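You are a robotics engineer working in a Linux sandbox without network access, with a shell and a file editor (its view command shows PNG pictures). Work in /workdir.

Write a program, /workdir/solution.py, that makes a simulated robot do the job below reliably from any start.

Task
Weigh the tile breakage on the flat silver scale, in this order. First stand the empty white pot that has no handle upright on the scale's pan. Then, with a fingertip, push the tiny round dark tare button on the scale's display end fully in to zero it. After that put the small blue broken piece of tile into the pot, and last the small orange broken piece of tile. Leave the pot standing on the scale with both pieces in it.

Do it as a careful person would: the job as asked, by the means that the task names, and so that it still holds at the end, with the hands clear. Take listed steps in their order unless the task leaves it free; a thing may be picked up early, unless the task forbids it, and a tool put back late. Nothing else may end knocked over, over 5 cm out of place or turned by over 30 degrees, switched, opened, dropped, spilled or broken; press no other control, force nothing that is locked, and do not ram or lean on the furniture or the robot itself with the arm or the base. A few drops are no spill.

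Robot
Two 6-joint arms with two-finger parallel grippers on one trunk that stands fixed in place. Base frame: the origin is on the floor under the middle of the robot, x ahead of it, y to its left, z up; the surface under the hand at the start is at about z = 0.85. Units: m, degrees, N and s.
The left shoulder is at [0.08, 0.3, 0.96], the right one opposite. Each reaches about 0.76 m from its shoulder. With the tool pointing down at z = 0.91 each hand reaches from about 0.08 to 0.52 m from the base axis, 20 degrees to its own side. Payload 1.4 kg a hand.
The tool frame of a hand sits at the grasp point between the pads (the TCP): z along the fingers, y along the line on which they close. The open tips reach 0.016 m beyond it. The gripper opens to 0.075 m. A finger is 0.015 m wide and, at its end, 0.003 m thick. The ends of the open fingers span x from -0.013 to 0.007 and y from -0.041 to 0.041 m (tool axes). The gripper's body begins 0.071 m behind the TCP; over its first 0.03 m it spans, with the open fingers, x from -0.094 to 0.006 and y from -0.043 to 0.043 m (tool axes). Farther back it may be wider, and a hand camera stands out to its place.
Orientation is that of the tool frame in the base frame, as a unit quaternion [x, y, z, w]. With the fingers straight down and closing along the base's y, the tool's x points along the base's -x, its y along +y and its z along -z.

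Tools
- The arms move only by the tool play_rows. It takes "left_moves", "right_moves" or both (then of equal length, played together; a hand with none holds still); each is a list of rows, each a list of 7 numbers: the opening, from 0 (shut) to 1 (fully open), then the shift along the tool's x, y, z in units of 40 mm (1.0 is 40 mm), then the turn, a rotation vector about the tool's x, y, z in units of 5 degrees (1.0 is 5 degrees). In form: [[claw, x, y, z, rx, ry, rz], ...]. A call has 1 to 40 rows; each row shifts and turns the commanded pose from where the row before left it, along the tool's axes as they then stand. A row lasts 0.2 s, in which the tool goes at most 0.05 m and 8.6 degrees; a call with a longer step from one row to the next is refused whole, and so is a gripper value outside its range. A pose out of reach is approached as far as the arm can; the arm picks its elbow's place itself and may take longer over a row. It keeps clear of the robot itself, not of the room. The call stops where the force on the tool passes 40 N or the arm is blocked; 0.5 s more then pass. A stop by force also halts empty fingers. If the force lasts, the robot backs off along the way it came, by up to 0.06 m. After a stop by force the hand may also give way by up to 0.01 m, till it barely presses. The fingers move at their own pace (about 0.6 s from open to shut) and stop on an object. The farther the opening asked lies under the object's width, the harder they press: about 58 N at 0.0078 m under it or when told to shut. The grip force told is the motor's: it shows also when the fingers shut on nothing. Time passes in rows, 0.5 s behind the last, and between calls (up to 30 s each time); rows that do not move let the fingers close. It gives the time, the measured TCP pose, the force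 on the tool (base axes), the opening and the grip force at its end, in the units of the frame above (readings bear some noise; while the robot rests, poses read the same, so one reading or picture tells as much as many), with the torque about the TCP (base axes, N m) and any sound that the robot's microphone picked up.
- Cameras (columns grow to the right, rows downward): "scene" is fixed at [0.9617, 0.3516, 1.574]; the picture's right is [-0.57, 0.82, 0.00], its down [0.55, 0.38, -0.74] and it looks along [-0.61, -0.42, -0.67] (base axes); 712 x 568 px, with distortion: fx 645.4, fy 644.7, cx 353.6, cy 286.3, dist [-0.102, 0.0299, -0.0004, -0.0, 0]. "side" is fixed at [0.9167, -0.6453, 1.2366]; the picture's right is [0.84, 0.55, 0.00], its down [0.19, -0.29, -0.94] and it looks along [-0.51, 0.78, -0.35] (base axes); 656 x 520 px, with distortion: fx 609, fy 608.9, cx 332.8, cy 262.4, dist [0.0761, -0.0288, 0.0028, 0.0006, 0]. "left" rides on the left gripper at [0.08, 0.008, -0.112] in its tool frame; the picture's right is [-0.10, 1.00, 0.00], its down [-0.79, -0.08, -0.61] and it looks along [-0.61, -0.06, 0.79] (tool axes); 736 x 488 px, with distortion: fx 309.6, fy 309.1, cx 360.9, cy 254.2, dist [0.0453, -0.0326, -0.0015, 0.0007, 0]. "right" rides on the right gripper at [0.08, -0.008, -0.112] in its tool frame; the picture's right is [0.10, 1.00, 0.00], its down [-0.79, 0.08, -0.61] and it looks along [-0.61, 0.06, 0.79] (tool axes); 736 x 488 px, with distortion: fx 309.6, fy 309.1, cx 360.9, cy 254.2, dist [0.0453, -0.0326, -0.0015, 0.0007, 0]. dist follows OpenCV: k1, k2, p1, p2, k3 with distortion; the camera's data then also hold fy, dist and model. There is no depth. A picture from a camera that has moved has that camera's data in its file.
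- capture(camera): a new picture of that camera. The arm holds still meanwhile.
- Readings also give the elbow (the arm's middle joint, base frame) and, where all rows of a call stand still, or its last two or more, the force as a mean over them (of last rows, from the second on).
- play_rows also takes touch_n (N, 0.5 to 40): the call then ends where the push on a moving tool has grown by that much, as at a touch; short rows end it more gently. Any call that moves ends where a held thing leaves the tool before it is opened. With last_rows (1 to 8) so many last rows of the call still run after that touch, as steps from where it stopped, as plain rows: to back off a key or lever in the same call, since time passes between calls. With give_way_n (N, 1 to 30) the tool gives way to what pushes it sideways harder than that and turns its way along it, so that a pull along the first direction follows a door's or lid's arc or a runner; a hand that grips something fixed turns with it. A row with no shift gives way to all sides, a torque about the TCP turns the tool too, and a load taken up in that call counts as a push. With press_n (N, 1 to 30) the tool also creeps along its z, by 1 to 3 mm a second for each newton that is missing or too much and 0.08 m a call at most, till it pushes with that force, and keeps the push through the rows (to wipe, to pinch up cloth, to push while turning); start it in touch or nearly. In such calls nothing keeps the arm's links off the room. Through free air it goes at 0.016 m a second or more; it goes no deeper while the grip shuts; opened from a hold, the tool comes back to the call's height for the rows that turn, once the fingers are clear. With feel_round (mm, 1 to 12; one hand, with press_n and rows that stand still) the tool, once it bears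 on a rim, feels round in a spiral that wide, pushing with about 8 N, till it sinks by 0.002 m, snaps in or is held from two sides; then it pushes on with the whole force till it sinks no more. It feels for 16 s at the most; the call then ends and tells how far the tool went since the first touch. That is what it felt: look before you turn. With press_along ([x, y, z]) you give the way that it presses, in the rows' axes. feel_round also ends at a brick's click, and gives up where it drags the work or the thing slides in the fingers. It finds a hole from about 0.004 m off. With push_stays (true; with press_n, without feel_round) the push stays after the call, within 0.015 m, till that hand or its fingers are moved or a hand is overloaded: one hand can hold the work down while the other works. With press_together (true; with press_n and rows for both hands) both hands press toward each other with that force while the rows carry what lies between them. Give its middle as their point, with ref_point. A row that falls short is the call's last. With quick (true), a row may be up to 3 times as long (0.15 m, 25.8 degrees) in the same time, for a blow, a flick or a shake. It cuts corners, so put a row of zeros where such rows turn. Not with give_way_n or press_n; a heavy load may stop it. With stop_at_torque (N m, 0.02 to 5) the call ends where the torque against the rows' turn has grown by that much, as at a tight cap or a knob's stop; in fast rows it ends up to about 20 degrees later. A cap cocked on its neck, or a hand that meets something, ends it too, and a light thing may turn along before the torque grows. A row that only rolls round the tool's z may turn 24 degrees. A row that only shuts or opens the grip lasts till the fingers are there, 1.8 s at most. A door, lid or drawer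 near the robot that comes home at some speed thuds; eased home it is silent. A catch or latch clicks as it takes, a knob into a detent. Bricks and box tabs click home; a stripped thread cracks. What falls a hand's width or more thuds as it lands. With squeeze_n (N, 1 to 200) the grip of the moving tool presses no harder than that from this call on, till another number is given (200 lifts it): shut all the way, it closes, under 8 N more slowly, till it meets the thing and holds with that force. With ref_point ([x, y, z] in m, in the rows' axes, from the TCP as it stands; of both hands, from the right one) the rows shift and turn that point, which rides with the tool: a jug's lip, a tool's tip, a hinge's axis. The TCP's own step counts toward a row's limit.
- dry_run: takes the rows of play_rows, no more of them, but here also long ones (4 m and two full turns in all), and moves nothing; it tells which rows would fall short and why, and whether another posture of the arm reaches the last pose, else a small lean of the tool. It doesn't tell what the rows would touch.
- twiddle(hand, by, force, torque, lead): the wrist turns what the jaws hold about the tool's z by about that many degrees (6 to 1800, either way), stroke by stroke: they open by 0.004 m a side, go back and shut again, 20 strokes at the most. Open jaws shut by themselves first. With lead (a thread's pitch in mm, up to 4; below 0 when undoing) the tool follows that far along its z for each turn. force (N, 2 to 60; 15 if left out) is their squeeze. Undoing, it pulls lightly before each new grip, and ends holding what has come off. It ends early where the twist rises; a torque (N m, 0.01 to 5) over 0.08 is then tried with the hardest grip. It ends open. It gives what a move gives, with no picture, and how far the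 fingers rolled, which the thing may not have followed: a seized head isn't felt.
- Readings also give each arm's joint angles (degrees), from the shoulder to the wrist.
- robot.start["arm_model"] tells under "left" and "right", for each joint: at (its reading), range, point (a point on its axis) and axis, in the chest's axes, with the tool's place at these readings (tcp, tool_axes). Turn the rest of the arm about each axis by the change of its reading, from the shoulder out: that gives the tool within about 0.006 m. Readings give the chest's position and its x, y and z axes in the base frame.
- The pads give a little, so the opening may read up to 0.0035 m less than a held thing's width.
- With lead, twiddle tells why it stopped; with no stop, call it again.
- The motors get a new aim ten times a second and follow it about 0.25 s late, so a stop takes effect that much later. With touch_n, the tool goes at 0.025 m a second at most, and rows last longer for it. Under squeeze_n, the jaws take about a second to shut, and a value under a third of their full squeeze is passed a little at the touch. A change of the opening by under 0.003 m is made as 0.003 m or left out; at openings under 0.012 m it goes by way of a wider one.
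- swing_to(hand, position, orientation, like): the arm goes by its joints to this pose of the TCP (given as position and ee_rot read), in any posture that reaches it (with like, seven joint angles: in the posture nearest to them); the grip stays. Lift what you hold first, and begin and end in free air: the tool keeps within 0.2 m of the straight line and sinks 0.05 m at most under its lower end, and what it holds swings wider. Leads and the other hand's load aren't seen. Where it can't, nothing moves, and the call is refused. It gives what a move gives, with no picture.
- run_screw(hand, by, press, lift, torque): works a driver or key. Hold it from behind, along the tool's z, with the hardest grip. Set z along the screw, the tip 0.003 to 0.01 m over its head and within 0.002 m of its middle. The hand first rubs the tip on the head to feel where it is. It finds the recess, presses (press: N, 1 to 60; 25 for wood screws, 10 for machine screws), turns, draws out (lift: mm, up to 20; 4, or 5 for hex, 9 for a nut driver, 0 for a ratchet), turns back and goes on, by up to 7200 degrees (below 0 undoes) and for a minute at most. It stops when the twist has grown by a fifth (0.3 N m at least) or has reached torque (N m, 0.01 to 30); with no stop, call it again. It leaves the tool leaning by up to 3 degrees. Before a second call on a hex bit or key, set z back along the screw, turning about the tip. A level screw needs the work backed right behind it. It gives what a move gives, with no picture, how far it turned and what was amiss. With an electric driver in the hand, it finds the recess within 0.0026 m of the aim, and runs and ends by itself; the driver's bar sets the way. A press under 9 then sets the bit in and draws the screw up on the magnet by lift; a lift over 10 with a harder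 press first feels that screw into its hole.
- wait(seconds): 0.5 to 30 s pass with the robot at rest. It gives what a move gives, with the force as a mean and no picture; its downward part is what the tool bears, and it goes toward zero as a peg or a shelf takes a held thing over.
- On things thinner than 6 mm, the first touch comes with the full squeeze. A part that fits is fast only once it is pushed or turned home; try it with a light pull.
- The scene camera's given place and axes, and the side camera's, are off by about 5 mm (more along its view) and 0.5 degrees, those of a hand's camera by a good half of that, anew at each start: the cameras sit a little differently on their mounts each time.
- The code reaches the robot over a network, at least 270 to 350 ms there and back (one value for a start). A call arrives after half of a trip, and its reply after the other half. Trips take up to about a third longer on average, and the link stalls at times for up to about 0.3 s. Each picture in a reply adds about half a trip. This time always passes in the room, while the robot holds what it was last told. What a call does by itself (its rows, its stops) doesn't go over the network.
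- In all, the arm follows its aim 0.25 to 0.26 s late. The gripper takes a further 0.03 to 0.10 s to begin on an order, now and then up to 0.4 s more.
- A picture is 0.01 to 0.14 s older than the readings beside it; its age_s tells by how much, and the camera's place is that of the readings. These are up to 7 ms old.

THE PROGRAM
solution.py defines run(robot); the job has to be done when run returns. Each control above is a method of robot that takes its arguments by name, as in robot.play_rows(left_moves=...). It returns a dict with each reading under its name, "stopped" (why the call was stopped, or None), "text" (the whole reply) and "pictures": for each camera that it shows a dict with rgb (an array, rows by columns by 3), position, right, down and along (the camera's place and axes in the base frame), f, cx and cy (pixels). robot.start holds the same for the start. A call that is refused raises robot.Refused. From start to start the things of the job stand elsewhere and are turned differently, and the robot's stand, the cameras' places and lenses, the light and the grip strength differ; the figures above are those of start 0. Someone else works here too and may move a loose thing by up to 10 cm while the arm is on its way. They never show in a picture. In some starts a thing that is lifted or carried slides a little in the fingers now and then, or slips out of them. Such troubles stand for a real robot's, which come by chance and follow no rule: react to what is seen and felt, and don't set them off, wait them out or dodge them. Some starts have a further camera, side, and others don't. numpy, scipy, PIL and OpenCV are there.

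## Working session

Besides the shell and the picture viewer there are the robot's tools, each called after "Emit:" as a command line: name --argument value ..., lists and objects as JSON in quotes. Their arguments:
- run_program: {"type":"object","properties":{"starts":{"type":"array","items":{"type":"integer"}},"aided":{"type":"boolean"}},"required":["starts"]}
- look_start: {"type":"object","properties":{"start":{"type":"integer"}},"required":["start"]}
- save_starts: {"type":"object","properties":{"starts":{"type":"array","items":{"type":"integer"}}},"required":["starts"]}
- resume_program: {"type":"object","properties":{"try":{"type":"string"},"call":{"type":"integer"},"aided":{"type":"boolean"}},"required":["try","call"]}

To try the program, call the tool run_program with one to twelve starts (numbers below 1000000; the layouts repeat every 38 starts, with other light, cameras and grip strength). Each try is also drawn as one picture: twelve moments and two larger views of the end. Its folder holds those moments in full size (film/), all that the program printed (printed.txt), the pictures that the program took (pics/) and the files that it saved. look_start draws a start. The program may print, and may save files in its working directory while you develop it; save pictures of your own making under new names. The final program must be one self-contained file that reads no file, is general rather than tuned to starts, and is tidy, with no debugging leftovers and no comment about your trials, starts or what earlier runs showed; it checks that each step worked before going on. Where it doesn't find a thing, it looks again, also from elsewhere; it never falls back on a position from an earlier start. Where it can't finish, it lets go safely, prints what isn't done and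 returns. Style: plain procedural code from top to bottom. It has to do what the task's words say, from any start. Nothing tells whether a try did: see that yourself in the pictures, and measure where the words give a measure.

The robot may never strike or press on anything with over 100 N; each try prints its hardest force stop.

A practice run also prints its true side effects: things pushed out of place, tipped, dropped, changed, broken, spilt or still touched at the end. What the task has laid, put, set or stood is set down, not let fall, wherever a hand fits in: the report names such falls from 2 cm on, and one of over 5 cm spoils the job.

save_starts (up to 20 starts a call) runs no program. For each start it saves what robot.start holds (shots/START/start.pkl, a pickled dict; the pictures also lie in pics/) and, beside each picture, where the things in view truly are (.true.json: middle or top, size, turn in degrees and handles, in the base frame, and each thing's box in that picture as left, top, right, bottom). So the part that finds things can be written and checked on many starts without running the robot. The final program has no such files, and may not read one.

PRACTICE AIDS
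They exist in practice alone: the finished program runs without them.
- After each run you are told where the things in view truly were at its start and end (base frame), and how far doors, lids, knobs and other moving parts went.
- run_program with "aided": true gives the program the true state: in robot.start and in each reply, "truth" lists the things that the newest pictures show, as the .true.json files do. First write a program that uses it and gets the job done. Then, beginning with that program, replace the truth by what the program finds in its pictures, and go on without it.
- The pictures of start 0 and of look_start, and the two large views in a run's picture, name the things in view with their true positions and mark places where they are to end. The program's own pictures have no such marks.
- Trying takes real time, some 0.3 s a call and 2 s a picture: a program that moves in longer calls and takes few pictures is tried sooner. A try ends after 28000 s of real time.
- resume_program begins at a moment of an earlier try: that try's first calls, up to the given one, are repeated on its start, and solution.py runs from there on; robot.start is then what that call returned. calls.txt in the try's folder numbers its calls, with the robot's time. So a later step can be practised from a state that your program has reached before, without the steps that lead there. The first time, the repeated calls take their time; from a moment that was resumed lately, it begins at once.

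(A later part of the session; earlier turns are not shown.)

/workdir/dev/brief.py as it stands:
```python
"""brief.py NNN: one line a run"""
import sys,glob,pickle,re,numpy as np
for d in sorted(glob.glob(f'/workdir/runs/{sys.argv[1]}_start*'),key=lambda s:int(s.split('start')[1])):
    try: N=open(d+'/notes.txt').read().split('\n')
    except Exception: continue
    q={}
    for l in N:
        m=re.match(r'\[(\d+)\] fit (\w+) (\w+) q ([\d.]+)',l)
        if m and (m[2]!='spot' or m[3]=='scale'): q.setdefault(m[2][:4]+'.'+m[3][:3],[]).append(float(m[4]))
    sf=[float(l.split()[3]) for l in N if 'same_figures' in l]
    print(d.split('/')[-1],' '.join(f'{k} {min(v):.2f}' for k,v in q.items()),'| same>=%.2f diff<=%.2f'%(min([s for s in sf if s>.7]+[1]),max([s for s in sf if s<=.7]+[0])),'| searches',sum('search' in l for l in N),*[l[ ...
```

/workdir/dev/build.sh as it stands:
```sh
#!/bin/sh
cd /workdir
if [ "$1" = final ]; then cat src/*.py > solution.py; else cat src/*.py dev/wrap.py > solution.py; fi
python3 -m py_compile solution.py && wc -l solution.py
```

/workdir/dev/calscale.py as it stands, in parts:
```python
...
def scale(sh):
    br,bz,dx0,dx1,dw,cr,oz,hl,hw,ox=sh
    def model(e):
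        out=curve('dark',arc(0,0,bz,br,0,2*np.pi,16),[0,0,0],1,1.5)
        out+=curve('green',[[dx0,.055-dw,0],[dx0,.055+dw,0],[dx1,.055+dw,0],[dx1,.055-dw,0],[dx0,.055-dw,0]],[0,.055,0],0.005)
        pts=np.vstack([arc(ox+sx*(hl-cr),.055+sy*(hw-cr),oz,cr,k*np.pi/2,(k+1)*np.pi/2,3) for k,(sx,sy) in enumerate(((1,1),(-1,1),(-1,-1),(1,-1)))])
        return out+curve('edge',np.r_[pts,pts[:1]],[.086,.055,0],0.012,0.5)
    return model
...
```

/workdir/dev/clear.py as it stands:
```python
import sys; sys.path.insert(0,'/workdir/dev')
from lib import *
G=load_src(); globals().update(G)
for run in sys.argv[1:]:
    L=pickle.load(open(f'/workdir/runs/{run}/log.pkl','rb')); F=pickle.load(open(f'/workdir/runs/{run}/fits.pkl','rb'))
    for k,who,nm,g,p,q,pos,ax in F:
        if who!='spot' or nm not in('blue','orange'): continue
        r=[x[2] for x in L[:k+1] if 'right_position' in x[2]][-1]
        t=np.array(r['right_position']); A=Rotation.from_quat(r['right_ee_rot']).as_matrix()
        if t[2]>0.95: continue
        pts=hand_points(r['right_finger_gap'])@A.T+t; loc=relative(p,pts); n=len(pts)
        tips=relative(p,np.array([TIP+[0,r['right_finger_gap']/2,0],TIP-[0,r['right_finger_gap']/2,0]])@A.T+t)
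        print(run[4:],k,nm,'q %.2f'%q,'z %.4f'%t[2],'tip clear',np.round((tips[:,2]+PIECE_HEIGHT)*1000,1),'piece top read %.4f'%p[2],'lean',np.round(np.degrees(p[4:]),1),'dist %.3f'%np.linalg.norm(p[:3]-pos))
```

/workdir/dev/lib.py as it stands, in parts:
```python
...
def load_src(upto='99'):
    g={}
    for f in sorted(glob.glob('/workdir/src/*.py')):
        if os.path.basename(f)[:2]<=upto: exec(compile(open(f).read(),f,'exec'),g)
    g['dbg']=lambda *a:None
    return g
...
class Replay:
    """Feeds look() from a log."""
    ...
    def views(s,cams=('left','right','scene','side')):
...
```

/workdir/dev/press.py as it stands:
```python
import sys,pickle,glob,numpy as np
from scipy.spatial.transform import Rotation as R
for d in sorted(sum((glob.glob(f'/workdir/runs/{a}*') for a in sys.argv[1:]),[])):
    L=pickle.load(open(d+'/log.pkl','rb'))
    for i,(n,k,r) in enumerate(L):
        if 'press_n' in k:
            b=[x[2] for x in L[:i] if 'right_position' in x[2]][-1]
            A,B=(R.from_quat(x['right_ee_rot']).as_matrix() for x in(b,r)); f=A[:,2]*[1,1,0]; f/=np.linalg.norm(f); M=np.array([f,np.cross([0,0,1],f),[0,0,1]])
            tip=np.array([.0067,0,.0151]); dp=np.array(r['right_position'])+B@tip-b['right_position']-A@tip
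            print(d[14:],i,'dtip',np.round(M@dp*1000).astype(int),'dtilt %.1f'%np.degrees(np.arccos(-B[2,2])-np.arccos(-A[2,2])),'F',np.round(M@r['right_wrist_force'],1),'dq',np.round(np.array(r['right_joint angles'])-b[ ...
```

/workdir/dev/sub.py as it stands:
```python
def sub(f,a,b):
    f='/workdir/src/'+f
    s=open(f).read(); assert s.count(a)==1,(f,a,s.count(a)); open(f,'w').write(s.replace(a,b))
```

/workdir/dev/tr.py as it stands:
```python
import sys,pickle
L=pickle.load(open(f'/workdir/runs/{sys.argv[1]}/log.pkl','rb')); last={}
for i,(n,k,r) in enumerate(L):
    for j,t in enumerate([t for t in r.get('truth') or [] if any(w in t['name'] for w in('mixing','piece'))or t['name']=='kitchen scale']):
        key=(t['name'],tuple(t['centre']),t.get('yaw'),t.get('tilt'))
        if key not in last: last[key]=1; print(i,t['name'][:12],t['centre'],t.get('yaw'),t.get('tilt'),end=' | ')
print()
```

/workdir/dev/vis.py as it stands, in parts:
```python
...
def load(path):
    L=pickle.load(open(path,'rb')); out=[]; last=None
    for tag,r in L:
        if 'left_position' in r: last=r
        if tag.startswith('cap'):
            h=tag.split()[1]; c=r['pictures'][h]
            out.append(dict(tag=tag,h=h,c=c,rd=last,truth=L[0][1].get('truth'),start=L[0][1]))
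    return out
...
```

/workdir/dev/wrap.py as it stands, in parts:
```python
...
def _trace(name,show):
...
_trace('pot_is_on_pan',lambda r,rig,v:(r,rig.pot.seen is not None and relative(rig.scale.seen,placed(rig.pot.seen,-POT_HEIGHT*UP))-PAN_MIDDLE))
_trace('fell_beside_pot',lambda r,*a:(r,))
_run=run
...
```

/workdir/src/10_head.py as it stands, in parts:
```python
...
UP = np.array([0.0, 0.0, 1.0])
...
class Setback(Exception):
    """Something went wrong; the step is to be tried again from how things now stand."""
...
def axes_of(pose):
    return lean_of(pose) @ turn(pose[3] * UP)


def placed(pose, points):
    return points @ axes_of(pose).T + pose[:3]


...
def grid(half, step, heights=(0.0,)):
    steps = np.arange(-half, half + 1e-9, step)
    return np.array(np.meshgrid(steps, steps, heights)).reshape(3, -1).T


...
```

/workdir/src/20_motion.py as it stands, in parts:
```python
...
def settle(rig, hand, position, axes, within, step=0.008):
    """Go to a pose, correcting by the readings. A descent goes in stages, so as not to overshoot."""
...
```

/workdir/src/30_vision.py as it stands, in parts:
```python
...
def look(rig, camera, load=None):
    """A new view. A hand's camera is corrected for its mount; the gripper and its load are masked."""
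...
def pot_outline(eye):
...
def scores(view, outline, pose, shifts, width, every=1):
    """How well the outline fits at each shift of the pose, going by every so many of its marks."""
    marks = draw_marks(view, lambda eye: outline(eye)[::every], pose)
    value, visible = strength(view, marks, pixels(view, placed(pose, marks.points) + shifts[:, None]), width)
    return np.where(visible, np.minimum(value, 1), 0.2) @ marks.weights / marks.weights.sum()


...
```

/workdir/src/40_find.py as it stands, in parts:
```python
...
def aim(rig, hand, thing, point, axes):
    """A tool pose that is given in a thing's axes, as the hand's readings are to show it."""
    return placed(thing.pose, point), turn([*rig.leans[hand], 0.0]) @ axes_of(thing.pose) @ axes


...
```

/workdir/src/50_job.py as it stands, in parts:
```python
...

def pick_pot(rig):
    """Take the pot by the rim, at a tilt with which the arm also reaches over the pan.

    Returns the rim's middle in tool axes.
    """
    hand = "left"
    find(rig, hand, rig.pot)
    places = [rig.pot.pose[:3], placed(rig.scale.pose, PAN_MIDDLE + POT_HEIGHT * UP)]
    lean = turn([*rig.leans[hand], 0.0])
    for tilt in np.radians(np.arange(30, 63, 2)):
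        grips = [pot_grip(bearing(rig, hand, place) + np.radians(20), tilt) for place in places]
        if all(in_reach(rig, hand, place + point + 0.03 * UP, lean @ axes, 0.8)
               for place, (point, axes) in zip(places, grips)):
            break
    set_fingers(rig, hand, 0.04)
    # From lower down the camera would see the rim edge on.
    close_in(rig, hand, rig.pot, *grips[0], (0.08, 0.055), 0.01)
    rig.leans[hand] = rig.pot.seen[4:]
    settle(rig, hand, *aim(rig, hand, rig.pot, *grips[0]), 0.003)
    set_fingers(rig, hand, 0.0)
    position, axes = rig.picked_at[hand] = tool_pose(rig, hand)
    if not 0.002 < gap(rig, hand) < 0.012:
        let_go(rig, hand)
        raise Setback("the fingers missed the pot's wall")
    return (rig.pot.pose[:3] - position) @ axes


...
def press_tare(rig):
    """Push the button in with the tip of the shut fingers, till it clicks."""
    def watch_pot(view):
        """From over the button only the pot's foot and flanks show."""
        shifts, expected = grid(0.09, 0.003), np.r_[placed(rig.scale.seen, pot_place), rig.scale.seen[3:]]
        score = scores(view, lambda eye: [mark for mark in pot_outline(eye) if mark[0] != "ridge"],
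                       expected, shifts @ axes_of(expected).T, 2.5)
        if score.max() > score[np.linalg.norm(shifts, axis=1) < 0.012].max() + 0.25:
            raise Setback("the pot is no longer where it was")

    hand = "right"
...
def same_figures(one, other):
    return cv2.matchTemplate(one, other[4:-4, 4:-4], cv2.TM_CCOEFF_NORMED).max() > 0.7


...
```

Emit:
run_program --starts '[14,25,26,27,29,30,32,33,35,36]' --aided true

```text
start 14: the program ran to its end; ended at 203 s after 113 calls; force stops 0; side effects: none; picture: runs/013_start14/film.png
truly, at the start (base frame, m): mixing pot middle [0.501, 0.267, 0.908], turned 2.0 degrees; kitchen scale pan top [0.558, -0.05, 0.868], turned -90.0 degrees; kitchen scale tare button middle [0.454, -0.105, 0.869], slid to -0.0 (shut 0.0, open 0.002); broken tile piece middle [0.573, -0.257, 0.859], turned -1.0 degrees; broken tile piece middle [0.595, -0.342, 0.859], turned 120.0 degrees; kitchen scale middle [0.54, -0.05, 0.859], turned -90.0 degrees; sanding block middle [0.75, -0.37, 0.865], turned -5.0 degrees; cloth drawer middle [0.638, -0.07, 0.698], slid to 0.0 (shut 0.0, open 0.36); sample drawer middle [0.638, -0.54, 0.698], slid to 0.0 (shut 0.0, open 0.36); sponge middle [0.74, -0.5, 0.866]; flower tile middle [0.77, -0.15, 0.859], turned -92.0 degrees; tool drawer middle [0.638, 0.475, 0.698], slid to 0.0 (shut 0.0, open 0.36); paint brush middle [0.57, -0.7, 0.858], turned -85.0 degrees
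truly, at the end (base frame, m): mixing pot middle [0.559, -0.049, 0.926], turned -36.0 degrees; kitchen scale pan top [0.558, -0.05, 0.868], turned -90.0 degrees; kitchen scale tare button middle [0.454, -0.105, 0.869], slid to -0.0 (shut 0.0, open 0.002); broken tile piece middle [0.558, -0.049, 0.881], turned 21.0 degrees; broken tile piece middle [0.555, -0.05, 0.899], turned -150.0 degrees; paint brush middle [0.57, -0.7, 0.858], turned -85.0 degrees
truly, parts that move: kitchen scale tare button slides from 0 (shut) to 2 (open) mm: -0 at the start, -0 to 2 on the way, -0 at the end; cloth drawer slides from 0 (shut) to 360 (open) mm: 0 at the start, 0 to 0 on the way, 0 at the end; sample drawer slides from 0 (shut) to 360 (open) mm: 0 at the start, 0 to 0 on the way, 0 at the end; tool drawer slides from 0 (shut) to 360 (open) mm: 0 at the start, 0 to 0 on the way, 0 at the end

start 25: the program ran to its end; ended at 205 s after 110 calls; force stops 0; side effects: none; picture: runs/013_start25/film.png
truly, at the start (base frame, m): mixing pot middle [0.508, 0.264, 0.908], turned 137.0 degrees; kitchen scale pan top [0.558, 0.0, 0.868], turned -90.0 degrees; kitchen scale tare button middle [0.454, -0.055, 0.869], slid to -0.0 (shut 0.0, open 0.002); broken tile piece middle [0.499, -0.164, 0.859], turned -86.0 degrees; broken tile piece middle [0.614, -0.248, 0.859], turned -19.0 degrees; kitchen scale middle [0.54, 0.0, 0.859], turned -90.0 degrees; sanding block middle [0.75, -0.32, 0.865], turned -5.0 degrees; sample drawer middle [0.638, -0.49, 0.698], slid to 0.0 (shut 0.0, open 0.36); sponge middle [0.74, -0.45, 0.866]; paint brush middle [0.57, -0.65, 0.858], turned -85.0 degrees; cloth drawer middle [0.638, -0.02, 0.698], slid to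 0.0 (shut 0.0, open 0.36); flower tile middle [0.77, -0.1, 0.859], turned -92.0 degrees; tool drawer middle [0.638, 0.525, 0.698], slid to 0.0 (shut 0.0, open 0.36)
truly, at the end (base frame, m): mixing pot middle [0.561, 0.002, 0.926], turned 103.0 degrees; kitchen scale pan top [0.558, 0.0, 0.868], turned -90.0 degrees; kitchen scale tare button middle [0.454, -0.055, 0.869], slid to -0.0 (shut 0.0, open 0.002); broken tile piece middle [0.558, -0.003, 0.881], turned -161.0 degrees; broken tile piece middle [0.559, 0.016, 0.899], turned 43.0 degrees; paint brush middle [0.57, -0.65, 0.858], turned -85.0 degrees
truly, parts that move: kitchen scale tare button slides from 0 (shut) to 2 (open) mm: -0 at the start, -0 to 2 on the way, -0 at the end; sample drawer slides from 0 (shut) to 360 (open) mm: 0 at the start, 0 to 0 on the way, 0 at the end; cloth drawer slides from 0 (shut) to 360 (open) mm: 0 at the start, 0 to 0 on the way, 0 at the end; tool drawer slides from 0 (shut) to 360 (open) mm: 0 at the start, 0 to 0 on the way, 0 at the end

start 26: the program ran to its end; ended at 205 s after 111 calls; force stops 0; side effects: none; picture: runs/013_start26/film.png
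truly, at the start (base frame, m): mixing pot middle [0.588, 0.158, 0.908], turned 56.0 degrees; kitchen scale pan top [0.558, -0.05, 0.868], turned -90.0 degrees; kitchen scale tare button middle [0.454, -0.105, 0.869], slid to -0.0 (shut 0.0, open 0.002); broken tile piece middle [0.573, -0.216, 0.859], turned -153.0 degrees; broken tile piece middle [0.632, -0.301, 0.859], turned 168.0 degrees; kitchen scale middle [0.54, -0.05, 0.859], turned -90.0 degrees; tool drawer middle [0.638, 0.475, 0.698], slid to 0.0 (shut 0.0, open 0.36); sanding block middle [0.75, -0.37, 0.865], turned -5.0 degrees; cloth drawer middle [0.638, -0.07, 0.698], slid to 0.0 (shut 0.0, open 0.36); sample drawer middle [0.638, -0.54, 0.698], slid to 0.0 (shut 0.0, open 0.36); hand mould middle [0.79, 0.32, 0.867], turned -90.0 degrees; sponge middle [0.74, -0.5, 0.866]; flower tile middle [0.77, -0.15, 0.859], turned -92.0 degrees; ring stencil middle [0.78, 0.1, 0.883], turned -86.0 degrees; paint brush middle [0.57, -0.7, 0.858], turned -85.0 degrees
truly, at the end (base frame, m): mixing pot middle [0.562, -0.046, 0.926], turned 31.0 degrees; kitchen scale pan top [0.558, -0.05, 0.868], turned -90.0 degrees; kitchen scale tare button middle [0.454, -0.105, 0.869], slid to -0.0 (shut 0.0, open 0.002); broken tile piece middle [0.567, -0.049, 0.881], turned -162.0 degrees; broken tile piece middle [0.559, -0.047, 0.899], turned -132.0 degrees; paint brush middle [0.57, -0.7, 0.858], turned -85.0 degrees
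truly, parts that move: kitchen scale tare button slides from 0 (shut) to 2 (open) mm: -0 at the start, -0 to 2 on the way, -0 at the end; tool drawer slides from 0 (shut) to 360 (open) mm: 0 at the start, 0 to 0 on the way, 0 at the end; cloth drawer slides from 0 (shut) to 360 (open) mm: 0 at the start, 0 to 0 on the way, 0 at the end; sample drawer slides from 0 (shut) to 360 (open) mm: 0 at the start, 0 to 0 on the way, 0 at the end

start 27: the program ran to its end; ended at 207 s after 113 calls; force stops 0; side effects: none; picture: runs/013_start27/film.png
truly, at the start (base frame, m): mixing pot middle [0.529, 0.113, 0.908], turned 6.0 degrees; kitchen scale pan top [0.558, -0.05, 0.868], turned -90.0 degrees; kitchen scale tare button middle [0.454, -0.105, 0.869], slid to -0.0 (shut 0.0, open 0.002); broken tile piece middle [0.44, -0.292, 0.859], turned -164.0 degrees; broken tile piece middle [0.554, -0.353, 0.859], turned -144.0 degrees; kitchen scale middle [0.54, -0.05, 0.859], turned -90.0 degrees; tool drawer middle [0.638, 0.475, 0.698], slid to 0.0 (shut 0.0, open 0.36); sanding block middle [0.75, -0.37, 0.865], turned -5.0 degrees; cloth drawer middle [0.638, -0.07, 0.698], slid to 0.0 (shut 0.0, open 0.36); sample drawer middle [0.638, -0.54, 0.698], slid to 0.0 (shut 0.0, open 0.36); hand mould middle [0.79, 0.32, 0.867], turned -90.0 degrees; sponge middle [0.74, -0.5, 0.866]; flower tile middle [0.77, -0.15, 0.859], turned -92.0 degrees; ring stencil middle [0.78, 0.1, 0.883], turned -86.0 degrees; paint brush middle [0.57, -0.7, 0.858], turned -85.0 degrees
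truly, at the end (base frame, m): mixing pot middle [0.569, -0.051, 0.926], turned -10.0 degrees; kitchen scale pan top [0.558, -0.05, 0.868], turned -90.0 degrees; kitchen scale tare button middle [0.454, -0.105, 0.869], slid to -0.0 (shut 0.0, open 0.002); broken tile piece middle [0.568, -0.054, 0.881], turned -161.0 degrees; broken tile piece middle [0.567, -0.052, 0.899], turned -154.0 degrees; paint brush middle [0.57, -0.7, 0.858], turned -85.0 degrees
truly, parts that move: kitchen scale tare button slides from 0 (shut) to 2 (open) mm: -0 at the start, -0 to 2 on the way, -0 at the end; tool drawer slides from 0 (shut) to 360 (open) mm: 0 at the start, 0 to 0 on the way, 0 at the end; cloth drawer slides from 0 (shut) to 360 (open) mm: 0 at the start, 0 to 0 on the way, 0 at the end; sample drawer slides from 0 (shut) to 360 (open) mm: 0 at the start, 0 to 0 on the way, 0 at the end

start 29: the program ran to its end; ended at 223 s after 126 calls; force stops 0; side effects: none; picture: runs/013_start29/film.png
truly, at the start (base frame, m): mixing pot middle [0.467, 0.214, 0.908], turned 137.0 degrees; kitchen scale pan top [0.558, -0.05, 0.868], turned -90.0 degrees; kitchen scale tare button middle [0.454, -0.105, 0.869], slid to -0.0 (shut 0.0, open 0.002); broken tile piece middle [0.509, -0.199, 0.859], turned -112.0 degrees; broken tile piece middle [0.605, -0.368, 0.859], turned 99.0 degrees; kitchen scale middle [0.54, -0.05, 0.859], turned -90.0 degrees; sanding block middle [0.75, -0.37, 0.865], turned -5.0 degrees; cloth drawer middle [0.638, -0.07, 0.698], slid to 0.0 (shut 0.0, open 0.36); sample drawer middle [0.638, -0.54, 0.698], slid to 0.0 (shut 0.0, open 0.36); sponge middle [0.74, -0.5, 0.866]; flower tile middle [0.77, -0.15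, 0.859], turned -92.0 degrees; tool drawer middle [0.638, 0.475, 0.698], slid to 0.0 (shut 0.0, open 0.36); paint brush middle [0.57, -0.7, 0.858], turned -85.0 degrees
truly, at the end (base frame, m): mixing pot middle [0.564, -0.053, 0.926], turned 106.0 degrees; kitchen scale pan top [0.558, -0.05, 0.868], turned -90.0 degrees; kitchen scale tare button middle [0.454, -0.105, 0.869], slid to -0.0 (shut 0.0, open 0.002); broken tile piece middle [0.565, -0.053, 0.881], turned -162.0 degrees; broken tile piece middle [0.565, -0.07, 0.899], turned -164.0 degrees; paint brush middle [0.57, -0.7, 0.858], turned -85.0 degrees
truly, parts that move: kitchen scale tare button slides from 0 (shut) to 2 (open) mm: -0 at the start, -0 to 2 on the way, -0 at the end; cloth drawer slides from 0 (shut) to 360 (open) mm: 0 at the start, 0 to 0 on the way, 0 at the end; sample drawer slides from 0 (shut) to 360 (open) mm: 0 at the start, 0 to 0 on the way, 0 at the end; tool drawer slides from 0 (shut) to 360 (open) mm: 0 at the start, 0 to 0 on the way, 0 at the end

start 30: the program ran to its end; ended at 229 s after 126 calls; force stops 0; side effects: none; picture: runs/013_start30/film.png
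truly, at the start (base frame, m): mixing pot middle [0.453, 0.28, 0.908], turned -97.0 degrees; kitchen scale pan top [0.508, -0.05, 0.868], turned -90.0 degrees; kitchen scale tare button middle [0.404, -0.105, 0.869], slid to -0.0 (shut 0.0, open 0.002); broken tile piece middle [0.42, -0.18, 0.859], turned -174.0 degrees; broken tile piece middle [0.543, -0.344, 0.859], turned -100.0 degrees; kitchen scale middle [0.49, -0.05, 0.859], turned -90.0 degrees; sanding block middle [0.7, -0.37, 0.865], turned -5.0 degrees; tool drawer middle [0.588, 0.475, 0.698], slid to 0.0 (shut 0.0, open 0.36); sponge middle [0.69, -0.5, 0.866]; cloth drawer middle [0.588, -0.07, 0.698], slid to 0.0 (shut 0.0, open 0.36); sample drawer middle [0.588, -0.54, 0.698], slid to 0.0 (shut 0.0, open 0.36); flower tile middle [0.72, -0.15, 0.859], turned -92.0 degrees; unpressed blue-faced cake middle [0.72, 0.55, 0.863], turned -87.0 degrees; paint brush middle [0.52, -0.7, 0.858], turned -85.0 degrees
truly, at the end (base frame, m): mixing pot middle [0.51, -0.048, 0.926], turned -136.0 degrees; kitchen scale pan top [0.508, -0.05, 0.868], turned -90.0 degrees; kitchen scale tare button middle [0.404, -0.105, 0.869], slid to -0.0 (shut 0.0, open 0.002); broken tile piece middle [0.507, -0.047, 0.881], turned -156.0 degrees; broken tile piece middle [0.511, -0.048, 0.899], turned -155.0 degrees; paint brush middle [0.52, -0.7, 0.858], turned -85.0 degrees
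truly, parts that move: kitchen scale tare button slides from 0 (shut) to 2 (open) mm: -0 at the start, -0 to 2 on the way, -0 at the end; tool drawer slides from 0 (shut) to 360 (open) mm: 0 at the start, 0 to 0 on the way, 0 at the end; cloth drawer slides from 0 (shut) to 360 (open) mm: 0 at the start, 0 to 0 on the way, 0 at the end; sample drawer slides from 0 (shut) to 360 (open) mm: 0 at the start, 0 to 0 on the way, 0 at the end
Setback: the pot is no longer where it was

start 32: the program ran to its end; ended at 224 s after 131 calls; force stops 0; side effects: none; picture: runs/013_start32/film.png
truly, at the start (base frame, m): mixing pot middle [0.606, 0.139, 0.908], turned -152.0 degrees; kitchen scale pan top [0.608, -0.05, 0.868], turned -90.0 degrees; kitchen scale tare button middle [0.504, -0.105, 0.869], slid to -0.0 (shut 0.0, open 0.002); broken tile piece middle [0.49, -0.249, 0.859], turned -169.0 degrees; broken tile piece middle [0.631, -0.301, 0.859], turned -57.0 degrees; kitchen scale middle [0.59, -0.05, 0.859], turned -90.0 degrees; tool drawer middle [0.688, 0.475, 0.698], slid to 0.0 (shut 0.0, open 0.36); sanding block middle [0.8, -0.37, 0.865], turned -5.0 degrees; cloth drawer middle [0.688, -0.07, 0.698], slid to 0.0 (shut 0.0, open 0.36); sample drawer middle [0.688, -0.54, 0.698], slid to 0.0 (shut 0.0, open 0.36); sponge middle [0.79, -0.5, 0.866]; hand mould middle [0.84, 0.32, 0.867], turned -90.0 degrees
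truly, at the end (base frame, m): mixing pot middle [0.61, -0.048, 0.926], turned -172.0 degrees; kitchen scale pan top [0.608, -0.05, 0.868], turned -90.0 degrees; kitchen scale tare button middle [0.504, -0.105, 0.869], slid to -0.0 (shut 0.0, open 0.002); broken tile piece middle [0.614, -0.052, 0.881], turned -151.0 degrees; broken tile piece middle [0.614, -0.051, 0.899], turned 9.0 degrees
truly, parts that move: kitchen scale tare button slides from 0 (shut) to 2 (open) mm: -0 at the start, -0 to 2 on the way, -0 at the end; tool drawer slides from 0 (shut) to 360 (open) mm: 0 at the start, 0 to 0 on the way, 0 at the end; cloth drawer slides from 0 (shut) to 360 (open) mm: 0 at the start, 0 to 0 on the way, 0 at the end; sample drawer slides from 0 (shut) to 360 (open) mm: 0 at the start, 0 to 0 on the way, 0 at the end

start 33: the program ran to its end; ended at 232 s after 137 calls; force stops 0; side effects: none; picture: runs/013_start33/film.png
truly, at the start (base frame, m): mixing pot middle [0.512, 0.29, 0.908], turned -58.0 degrees; kitchen scale pan top [0.558, -0.05, 0.868], turned -90.0 degrees; kitchen scale tare button middle [0.454, -0.105, 0.869], slid to -0.0 (shut 0.0, open 0.002); broken tile piece middle [0.456, -0.206, 0.859], turned -121.0 degrees; broken tile piece middle [0.63, -0.331, 0.859], turned 176.0 degrees; kitchen scale middle [0.54, -0.05, 0.859], turned -90.0 degrees; sanding block middle [0.75, -0.37, 0.865], turned -5.0 degrees; cloth drawer middle [0.638, -0.07, 0.698], slid to 0.0 (shut 0.0, open 0.36); sample drawer middle [0.638, -0.54, 0.698], slid to 0.0 (shut 0.0, open 0.36); sponge middle [0.74, -0.5, 0.866]; flower tile middle [0.77, -0.15, 0.859], turned -92.0 degrees; tool drawer middle [0.638, 0.475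, 0.698], slid to 0.0 (shut 0.0, open 0.36); paint brush middle [0.57, -0.7, 0.858], turned -85.0 degrees
truly, at the end (base frame, m): mixing pot middle [0.563, -0.049, 0.926], turned -103.0 degrees; kitchen scale pan top [0.558, -0.05, 0.868], turned -90.0 degrees; kitchen scale tare button middle [0.454, -0.105, 0.869], slid to -0.0 (shut 0.0, open 0.002); broken tile piece middle [0.566, -0.056, 0.881], turned -160.0 degrees; broken tile piece middle [0.568, -0.05, 0.899], turned -152.0 degrees; paint brush middle [0.57, -0.7, 0.858], turned -85.0 degrees
truly, parts that move: kitchen scale tare button slides from 0 (shut) to 2 (open) mm: -0 at the start, -0 to 2 on the way, -0 at the end; cloth drawer slides from 0 (shut) to 360 (open) mm: 0 at the start, 0 to 0 on the way, 0 at the end; sample drawer slides from 0 (shut) to 360 (open) mm: 0 at the start, 0 to 0 on the way, 0 at the end; tool drawer slides from 0 (shut) to 360 (open) mm: 0 at the start, 0 to 0 on the way, 0 at the end
Setback: the pot is no longer where it was

start 35: the program ran to its end; ended at 209 s after 118 calls; force stops 0; side effects: none; picture: runs/013_start35/film.png
truly, at the start (base frame, m): mixing pot middle [0.503, 0.227, 0.908], turned -173.0 degrees; kitchen scale pan top [0.558, 0.0, 0.868], turned -90.0 degrees; kitchen scale tare button middle [0.454, -0.055, 0.869], slid to -0.0 (shut 0.0, open 0.002); broken tile piece middle [0.491, -0.146, 0.859], turned -161.0 degrees; broken tile piece middle [0.63, -0.296, 0.859], turned 46.0 degrees; kitchen scale middle [0.54, 0.0, 0.859], turned -90.0 degrees; sanding block middle [0.75, -0.32, 0.865], turned -5.0 degrees; sample drawer middle [0.638, -0.49, 0.698], slid to 0.0 (shut 0.0, open 0.36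); sponge middle [0.74, -0.45, 0.866]; paint brush middle [0.57, -0.65, 0.858], turned -85.0 degrees; cloth drawer middle [0.638, -0.02, 0.698], slid to 0.0 (shut 0.0, open 0.36); flower tile middle [0.77, -0.1, 0.859], turned -92.0 degrees; tool drawer middle [0.638, 0.525, 0.698], slid to 0.0 (shut 0.0, open 0.36)
truly, at the end (base frame, m): mixing pot middle [0.571, 0.001, 0.926], turned 160.0 degrees; kitchen scale pan top [0.558, 0.0, 0.868], turned -90.0 degrees; kitchen scale tare button middle [0.454, -0.055, 0.869], slid to -0.0 (shut 0.0, open 0.002); broken tile piece middle [0.573, -0.015, 0.881], turned -162.0 degrees; broken tile piece middle [0.569, 0.002, 0.899], turned 24.0 degrees; paint brush middle [0.57, -0.65, 0.858], turned -85.0 degrees
truly, parts that move: kitchen scale tare button slides from 0 (shut) to 2 (open) mm: -0 at the start, -0 to 2 on the way, -0 at the end; sample drawer slides from 0 (shut) to 360 (open) mm: 0 at the start, 0 to 0 on the way, 0 at the end; cloth drawer slides from 0 (shut) to 360 (open) mm: 0 at the start, 0 to 0 on the way, 0 at the end; tool drawer slides from 0 (shut) to 360 (open) mm: 0 at the start, 0 to 0 on the way, 0 at the end

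start 36: the program ran to its end; ended at 212 s after 118 calls; force stops 0; side effects: none; picture: runs/013_start36/film.png
truly, at the start (base frame, m): mixing pot middle [0.511, 0.244, 0.908], turned 148.0 degrees; kitchen scale pan top [0.608, -0.05, 0.868], turned -90.0 degrees; kitchen scale tare button middle [0.504, -0.105, 0.869], slid to -0.0 (shut 0.0, open 0.002); broken tile piece middle [0.56, -0.183, 0.859], turned 79.0 degrees; broken tile piece middle [0.614, -0.366, 0.859], turned -164.0 degrees; kitchen scale middle [0.59, -0.05, 0.859], turned -90.0 degrees; sanding block middle [0.8, -0.37, 0.865], turned -5.0 degrees; cloth drawer middle [0.688, -0.07, 0.698], slid to 0.0 (shut 0.0, open 0.36); sample drawer middle [0.688, -0.54, 0.698], slid to 0.0 (shut 0.0, open 0.36); sponge middle [0.79, -0.5, 0.866]; flower tile middle [0.82, -0.15, 0.859], turned -92.0 degrees
truly, at the end (base frame, m): mixing pot middle [0.615, -0.05, 0.926], turned 110.0 degrees; kitchen scale pan top [0.608, -0.05, 0.868], turned -90.0 degrees; kitchen scale tare button middle [0.504, -0.105, 0.869], slid to -0.0 (shut 0.0, open 0.002); broken tile piece middle [0.62, -0.046, 0.881], turned 4.0 degrees; broken tile piece middle [0.615, -0.05, 0.899], turned -148.0 degrees
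truly, parts that move: kitchen scale tare button slides from 0 (shut) to 2 (open) mm: -0 at the start, -0 to 2 on the way, -0 at the end; cloth drawer slides from 0 (shut) to 360 (open) mm: 0 at the start, 0 to 0 on the way, 0 at the end; sample drawer slides from 0 (shut) to 360 (open) mm: 0 at the start, 0 to 0 on the way, 0 at the end; tool drawer slides from 0 (shut) to 360 (open) mm: 0 at the start, 0 to 0 on the way, 0 at the end
```

```bash
cd /workdir; python3 dev/brief.py 013; python3 dev/press.py 013; for s in 30 33; do python3 dev/tr.py 013_start$s | tr '|' '\n' | grep "mixing" | awk '($6=="0.926]" || $6=="0.908]") && $8==0' | tr '\n' ' '; echo; done; python3 dev/clear.py $(cd runs; ls -d 013*) | awk '{gsub(/[\[\]]/," "); if ($10<20) print $10,$11}' | sort -n | head -8 | tr '\n' ';'
```

```text
013_start14 spot.sca 0.81 foll.pot 0.86 stan.pot 0.77 foll.sca 0.78 foll.blu 0.68 held.blu 0.73 foll.ora 0.73 held.ora 0.68 | same>=0.99 diff<=0.23 | searches 9
013_start25 spot.sca 0.79 foll.pot 0.84 stan.pot 0.79 foll.sca 0.76 foll.blu 0.64 held.blu 0.58 foll.ora 0.69 held.ora 0.59 | same>=1.00 diff<=0.27 | searches 10
013_start26 spot.sca 0.80 foll.pot 0.86 stan.pot 0.79 foll.sca 0.79 foll.blu 0.68 held.blu 0.75 foll.ora 0.75 held.ora 0.68 | same>=0.99 diff<=0.22 | searches 9
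013_start27 spot.sca 0.83 foll.pot 0.84 stan.pot 0.78 foll.sca 0.76 foll.blu 0.71 held.blu 0.74 foll.ora 0.70 held.ora 0.80 | same>=1.00 diff<=0.23 | searches 9
013_start29 spot.sca 0.80 foll.pot 0.85 stan.pot 0.82 foll.sca 0.77 foll.blu 0.60 held.blu 0.78 foll.ora 0.71 held.ora 0.49 | same>=0.99 diff<=0.24 | searches 9
013_start30 spot.sca 0.81 foll.pot 0.26 stan.pot 0.79 foll.sca 0.77 foll.blu 0.70 held.blu 0.74 foll.ora 0.66 held.ora 0.77 | same>=0.99 diff<=0.23 | searches 11 [20] close_in SETBACK the pot is no longer where it was
013_start32 spot.sca 0.82 foll.pot 0.82 stan.pot 0.80 foll.sca 0.78 foll.blu 0.69 held.blu 0.77 foll.ora 0.65 held.ora 0.63 | same>=1.00 diff<=0.21 | searches 9
013_start33 spot.sca 0.77 foll.pot 0.33 stan.pot 0.70 foll.sca 0.77 foll.blu 0.59 held.blu 0.71 foll.ora 0.66 held.ora 0.63 | same>=1.00 diff<=0.36 | searches 11 [21] close_in SETBACK the pot is no longer where it was
013_start35 spot.sca 0.77 foll.pot 0.86 stan.pot 0.76 foll.sca 0.77 foll.blu 0.72 held.blu 0.73 foll.ora 0.65 held.ora 0.71 | same>=1.00 diff<=0.23 | searches 9
013_start36 spot.sca 0.77 foll.pot 0.83 stan.pot 0.79 foll.sca 0.77 foll.blu 0.60 held.blu 0.71 foll.ora 0.71 held.ora 0.73 | same>=1.00 diff<=0.22 | searches 9
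013_start14 52 dtip [  3   0 -14] dtilt 2.0 F [-3.1  0.2  7.4] dq [ 0.   0.8  3.7 -6.5 -0.1] True
013_start25 50 dtip [  1   2 -14] dtilt 1.7 F [-0.9 -0.8  7. ] dq [ 0.2  0.5  3.7 -5.8  0. ] True
013_start26 50 dtip [ -1   0 -13] dtilt 0.9 F [-0.1 -0.2  8.7] dq [ 0.   0.4  3.2 -4.5  0.1] True
013_start27 56 dtip [  4   1 -14] dtilt 2.4 F [-0.3 -0.1  7.7] dq [ 0.   0.7  4.  -7.3  0.1] True
013_start29 57 dtip [ -2   0 -14] dtilt 0.4 F [-0.4 -0.8  8.6] dq [ 0.   0.7  3.  -4.   0.1] True
013_start30 66 dtip [ -1   0 -13] dtilt 0.9 F [-2.   0.9  8.8] dq [ 0.   0.8  3.1 -4.6  0. ] True
013_start32 59 dtip [  2  -2 -16] dtilt 1.7 F [1.1 0.7 6.2] dq [-0.1  0.5  4.  -6.2  0. ] True
013_start33 73 dtip [  2   0 -13] dtilt 1.8 F [-0.7 -0.3  6.3] dq [ 0.   0.6  3.4 -5.8  0.1] True
013_start35 56 dtip [  5   0 -13] dtilt 2.4 F [-0.8  0.4  6.5] dq [ 0.   0.8  3.7 -6.9  0.1] True
013_start36 56 dtip [ -2   0 -14] dtilt 1.1 F [-0.4 -0.   7.7] dq [ 0.   0.   3.9 -5.   0. ] True
0 mixing pot [0.453, 0.28, 0.908] -97.0 0   18 mixing pot [0.46, 0.276, 0.908] -97.0 0   19 mixing pot [0.518, 0.243, 0.908] -100.0 0   50 mixing pot [0.511, -0.049, 0.926] -136.0 0   93 mixing pot [0.511, -0.048, 0.926] -136.0 0   121 mixing pot [0.51, -0.048, 0.926] -136.0 0  
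0 mixing pot [0.512, 0.29, 0.908] -58.0 0   19 mixing pot [0.559, 0.328, 0.908] -58.0 0   20 mixing pot [0.588, 0.352, 0.908] -57.0 0   57 mixing pot [0.563, -0.049, 0.926] -103.0 0  
```

```bash
cd /workdir; cat > dev/tpw2.py <<'E'
import sys; sys.path.insert(0,'/workdir/dev')
from lib import *
G=load_src(); globals().update(G)
for run in sys.argv[1:]:
    R=Replay(G,run); F=pickle.load(open(f'/workdir/runs/{run}/fits.pkl','rb')); out=[]; prev=None
    for i,c,v in R.views(('left',)):
        f=[x for x in F if x[0]==i and x[2]=='pot']
        if not f: continue
        v.position,v.axes=f[-1][6],f[-1][7]
        if prev is not None and v.gap<0.05 and v.tool[0][2]-prev[2]<0.045:
            g=prev; sh=grid(0.09,0.003)
            s=scores(v,lambda eye: pot_outline(eye)[48:],g,sh@axes_of(g).T,2.5); k=s.argmax()
            out.append('%d h %.0f best %.2f %s near %.2f q %.2f'%(i,1000*(v.tool[0][2]-prev[2]),s[k],np.round(sh[k][:2]*1000),s[np.linalg.norm(sh,axis=1)<0.012].max(),f[-1][5]))
        if f[-1][5]>0.7: prev=f[-1][4]
    print(run,' | '.join(out[:4]))
E
python3 dev/tpw2.py $(cd runs; ls -d 008*) 013_start30 013_start33
```

```text
008_start10 16 h 44 best 0.39 [27. -3.] near 0.36 q 0.85 | 18 h -7 best 0.54 [ 3. -3.] near 0.54 q 0.73
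008_start2 16 h 35 best 0.42 [ 6. -6.] near 0.42 q 0.81 | 19 h -9 best 0.58 [0. 0.] near 0.58 q 0.77
008_start3 16 h 39 best 0.36 [45.  9.] near 0.23 q 0.84 | 19 h -8 best 0.47 [-3.  0.] near 0.47 q 0.72
008_start4 16 h 44 best 0.43 [ 6. -3.] near 0.43 q 0.84 | 20 h -7 best 0.59 [3. 0.] near 0.59 q 0.75
008_start5 16 h 36 best 0.42 [9. 0.] near 0.42 q 0.80 | 21 h -6 best 0.63 [ 0. -3.] near 0.63 q 0.76
008_start7 16 h 38 best 0.33 [-27. -87.] near 0.20 q 0.37 | 26 h 43 best 0.41 [0. 3.] near 0.41 q 0.85 | 33 h -12 best 0.61 [0. 0.] near 0.61 q 0.74 | 38 h -9 best 0.57 [ 0. -3.] near 0.57 q 0.93
008_start8 16 h 43 best 0.43 [ 9. -3.] near 0.43 q 0.84 | 20 h -9 best 0.50 [ 3. -3.] near 0.50 q 0.48 | 36 h -9 best 0.50 [ 3. -6.] near 0.50 q 0.48 | 52 h -8 best 0.52 [ 3. -3.] near 0.52 q 0.51
008_start9 16 h 40 best 0.41 [3. 3.] near 0.41 q 0.86 | 19 h -10 best 0.63 [0. 0.] near 0.63 q 0.63
013_start30 35 h 45 best 0.48 [0. 0.] near 0.48 q 0.90
013_start33 37 h 44 best 0.45 [ 0. -3.] near 0.45 q 0.85
```

```bash
cd /workdir; python3 - <<'E'
import sys; sys.path.insert(0,'/workdir/dev')
from sub import sub
f='50_job.py'
sub(f,'''def pick_pot(rig):''','''def check_pot_stays(view, expected):
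    """From close by only the pot's foot and flanks show well; they must not fit far better elsewhere."""
    shifts = grid(0.09, 0.003)
    score = scores(view, lambda eye: [mark for mark in pot_outline(eye) if mark[0] != "ridge"],
                   expected, shifts @ axes_of(expected).T, 2.5)
    if score.max() > score[np.linalg.norm(shifts, axis=1) < 0.012].max() + 0.2:
        raise Setback("the pot is no longer where it was")


def pick_pot(rig):''')
sub(f,'''    settle(rig, hand, *aim(rig, hand, rig.pot, *grips[0]), 0.003)
''','''    position, axes = aim(rig, hand, rig.pot, *grips[0])
    settle(rig, hand, position + 0.028 * UP, axes, 0.006)
    check_pot_stays(look(rig, hand), rig.pot.seen)
    settle(rig, hand, position, axes, 0.003)
''')
sub(f,'''    def watch_pot(view):
        """From over the button only the pot's foot and flanks show."""
        shifts, expected = grid(0.09, 0.003), np.r_[placed(rig.scale.seen, pot_place), rig.scale.seen[3:]]
        score = scores(view, lambda eye: [mark for mark in pot_outline(eye) if mark[0] != "ridge"],
                       expected, shifts @ axes_of(expected).T, 2.5)
        if score.max() > score[np.linalg.norm(shifts, axis=1) < 0.012].max() + 0.25:
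            raise Setback("the pot is no longer where it was")
''','''    def watch_pot(view):
        check_pot_stays(view, np.r_[placed(rig.scale.seen, pot_place), rig.scale.seen[3:]])
''')
sub(f,'.max() > 0.7\n','.max() > 0.85\n')
s=open('/workdir/dev/wrap.py').read()
s=s.replace("_trace('fell_beside_pot'","""def _stay(r,view,e):
    sh=grid(0.09,0.003); sc=scores(view,lambda eye:pot_outline(eye)[48:],e,sh@axes_of(e).T,2.5)
    return ('best %.2f near %.2f'%(sc.max(),sc[np.linalg.norm(sh,axis=1)<0.012].max()),)
_trace('check_pot_stays',_stay)
_trace('fell_beside_pot'""")
open('/workdir/dev/wrap.py','w').write(s)
E
dev/build.sh
```

```text
1075 solution.py
```

Emit:
run_program --starts '[17]' --aided true

```text
start 17: the program ran to its end; ended at 208 s after 115 calls; force stops 0; side effects: none; picture: runs/014_start17/film.png
truly, at the start (base frame, m): mixing pot middle [0.523, 0.214, 0.908], turned -88.0 degrees; kitchen scale pan top [0.608, -0.05, 0.868], turned -90.0 degrees; kitchen scale tare button middle [0.504, -0.105, 0.869], slid to -0.0 (shut 0.0, open 0.002); broken tile piece middle [0.531, -0.297, 0.859], turned -132.0 degrees; broken tile piece middle [0.688, -0.308, 0.859], turned 30.0 degrees; kitchen scale middle [0.59, -0.05, 0.859], turned -90.0 degrees; sanding block middle [0.8, -0.37, 0.865], turned -5.0 degrees; cloth drawer middle [0.688, -0.07, 0.698], slid to 0.0 (shut 0.0, open 0.36); sample drawer middle [0.688, -0.54, 0.698], slid to 0.0 (shut 0.0, open 0.36); sponge middle [0.79, -0.5, 0.866]; flower tile middle [0.82, -0.15, 0.859], turned -92.0 degrees
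truly, at the end (base frame, m): mixing pot middle [0.617, -0.045, 0.926], turned -117.0 degrees; kitchen scale pan top [0.608, -0.05, 0.868], turned -90.0 degrees; kitchen scale tare button middle [0.504, -0.105, 0.869], slid to -0.0 (shut 0.0, open 0.002); broken tile piece middle [0.616, -0.052, 0.881], turned -162.0 degrees; broken tile piece middle [0.615, -0.046, 0.899], turned 21.0 degrees
truly, parts that move: kitchen scale tare button slides from 0 (shut) to 2 (open) mm: -0 at the start, -0 to 2 on the way, -0 at the end; cloth drawer slides from 0 (shut) to 360 (open) mm: 0 at the start, 0 to 0 on the way, 0 at the end; sample drawer slides from 0 (shut) to 360 (open) mm: 0 at the start, 0 to 0 on the way, 0 at the end; tool drawer slides from 0 (shut) to 360 (open) mm: 0 at the start, 0 to 0 on the way, 0 at the end
```

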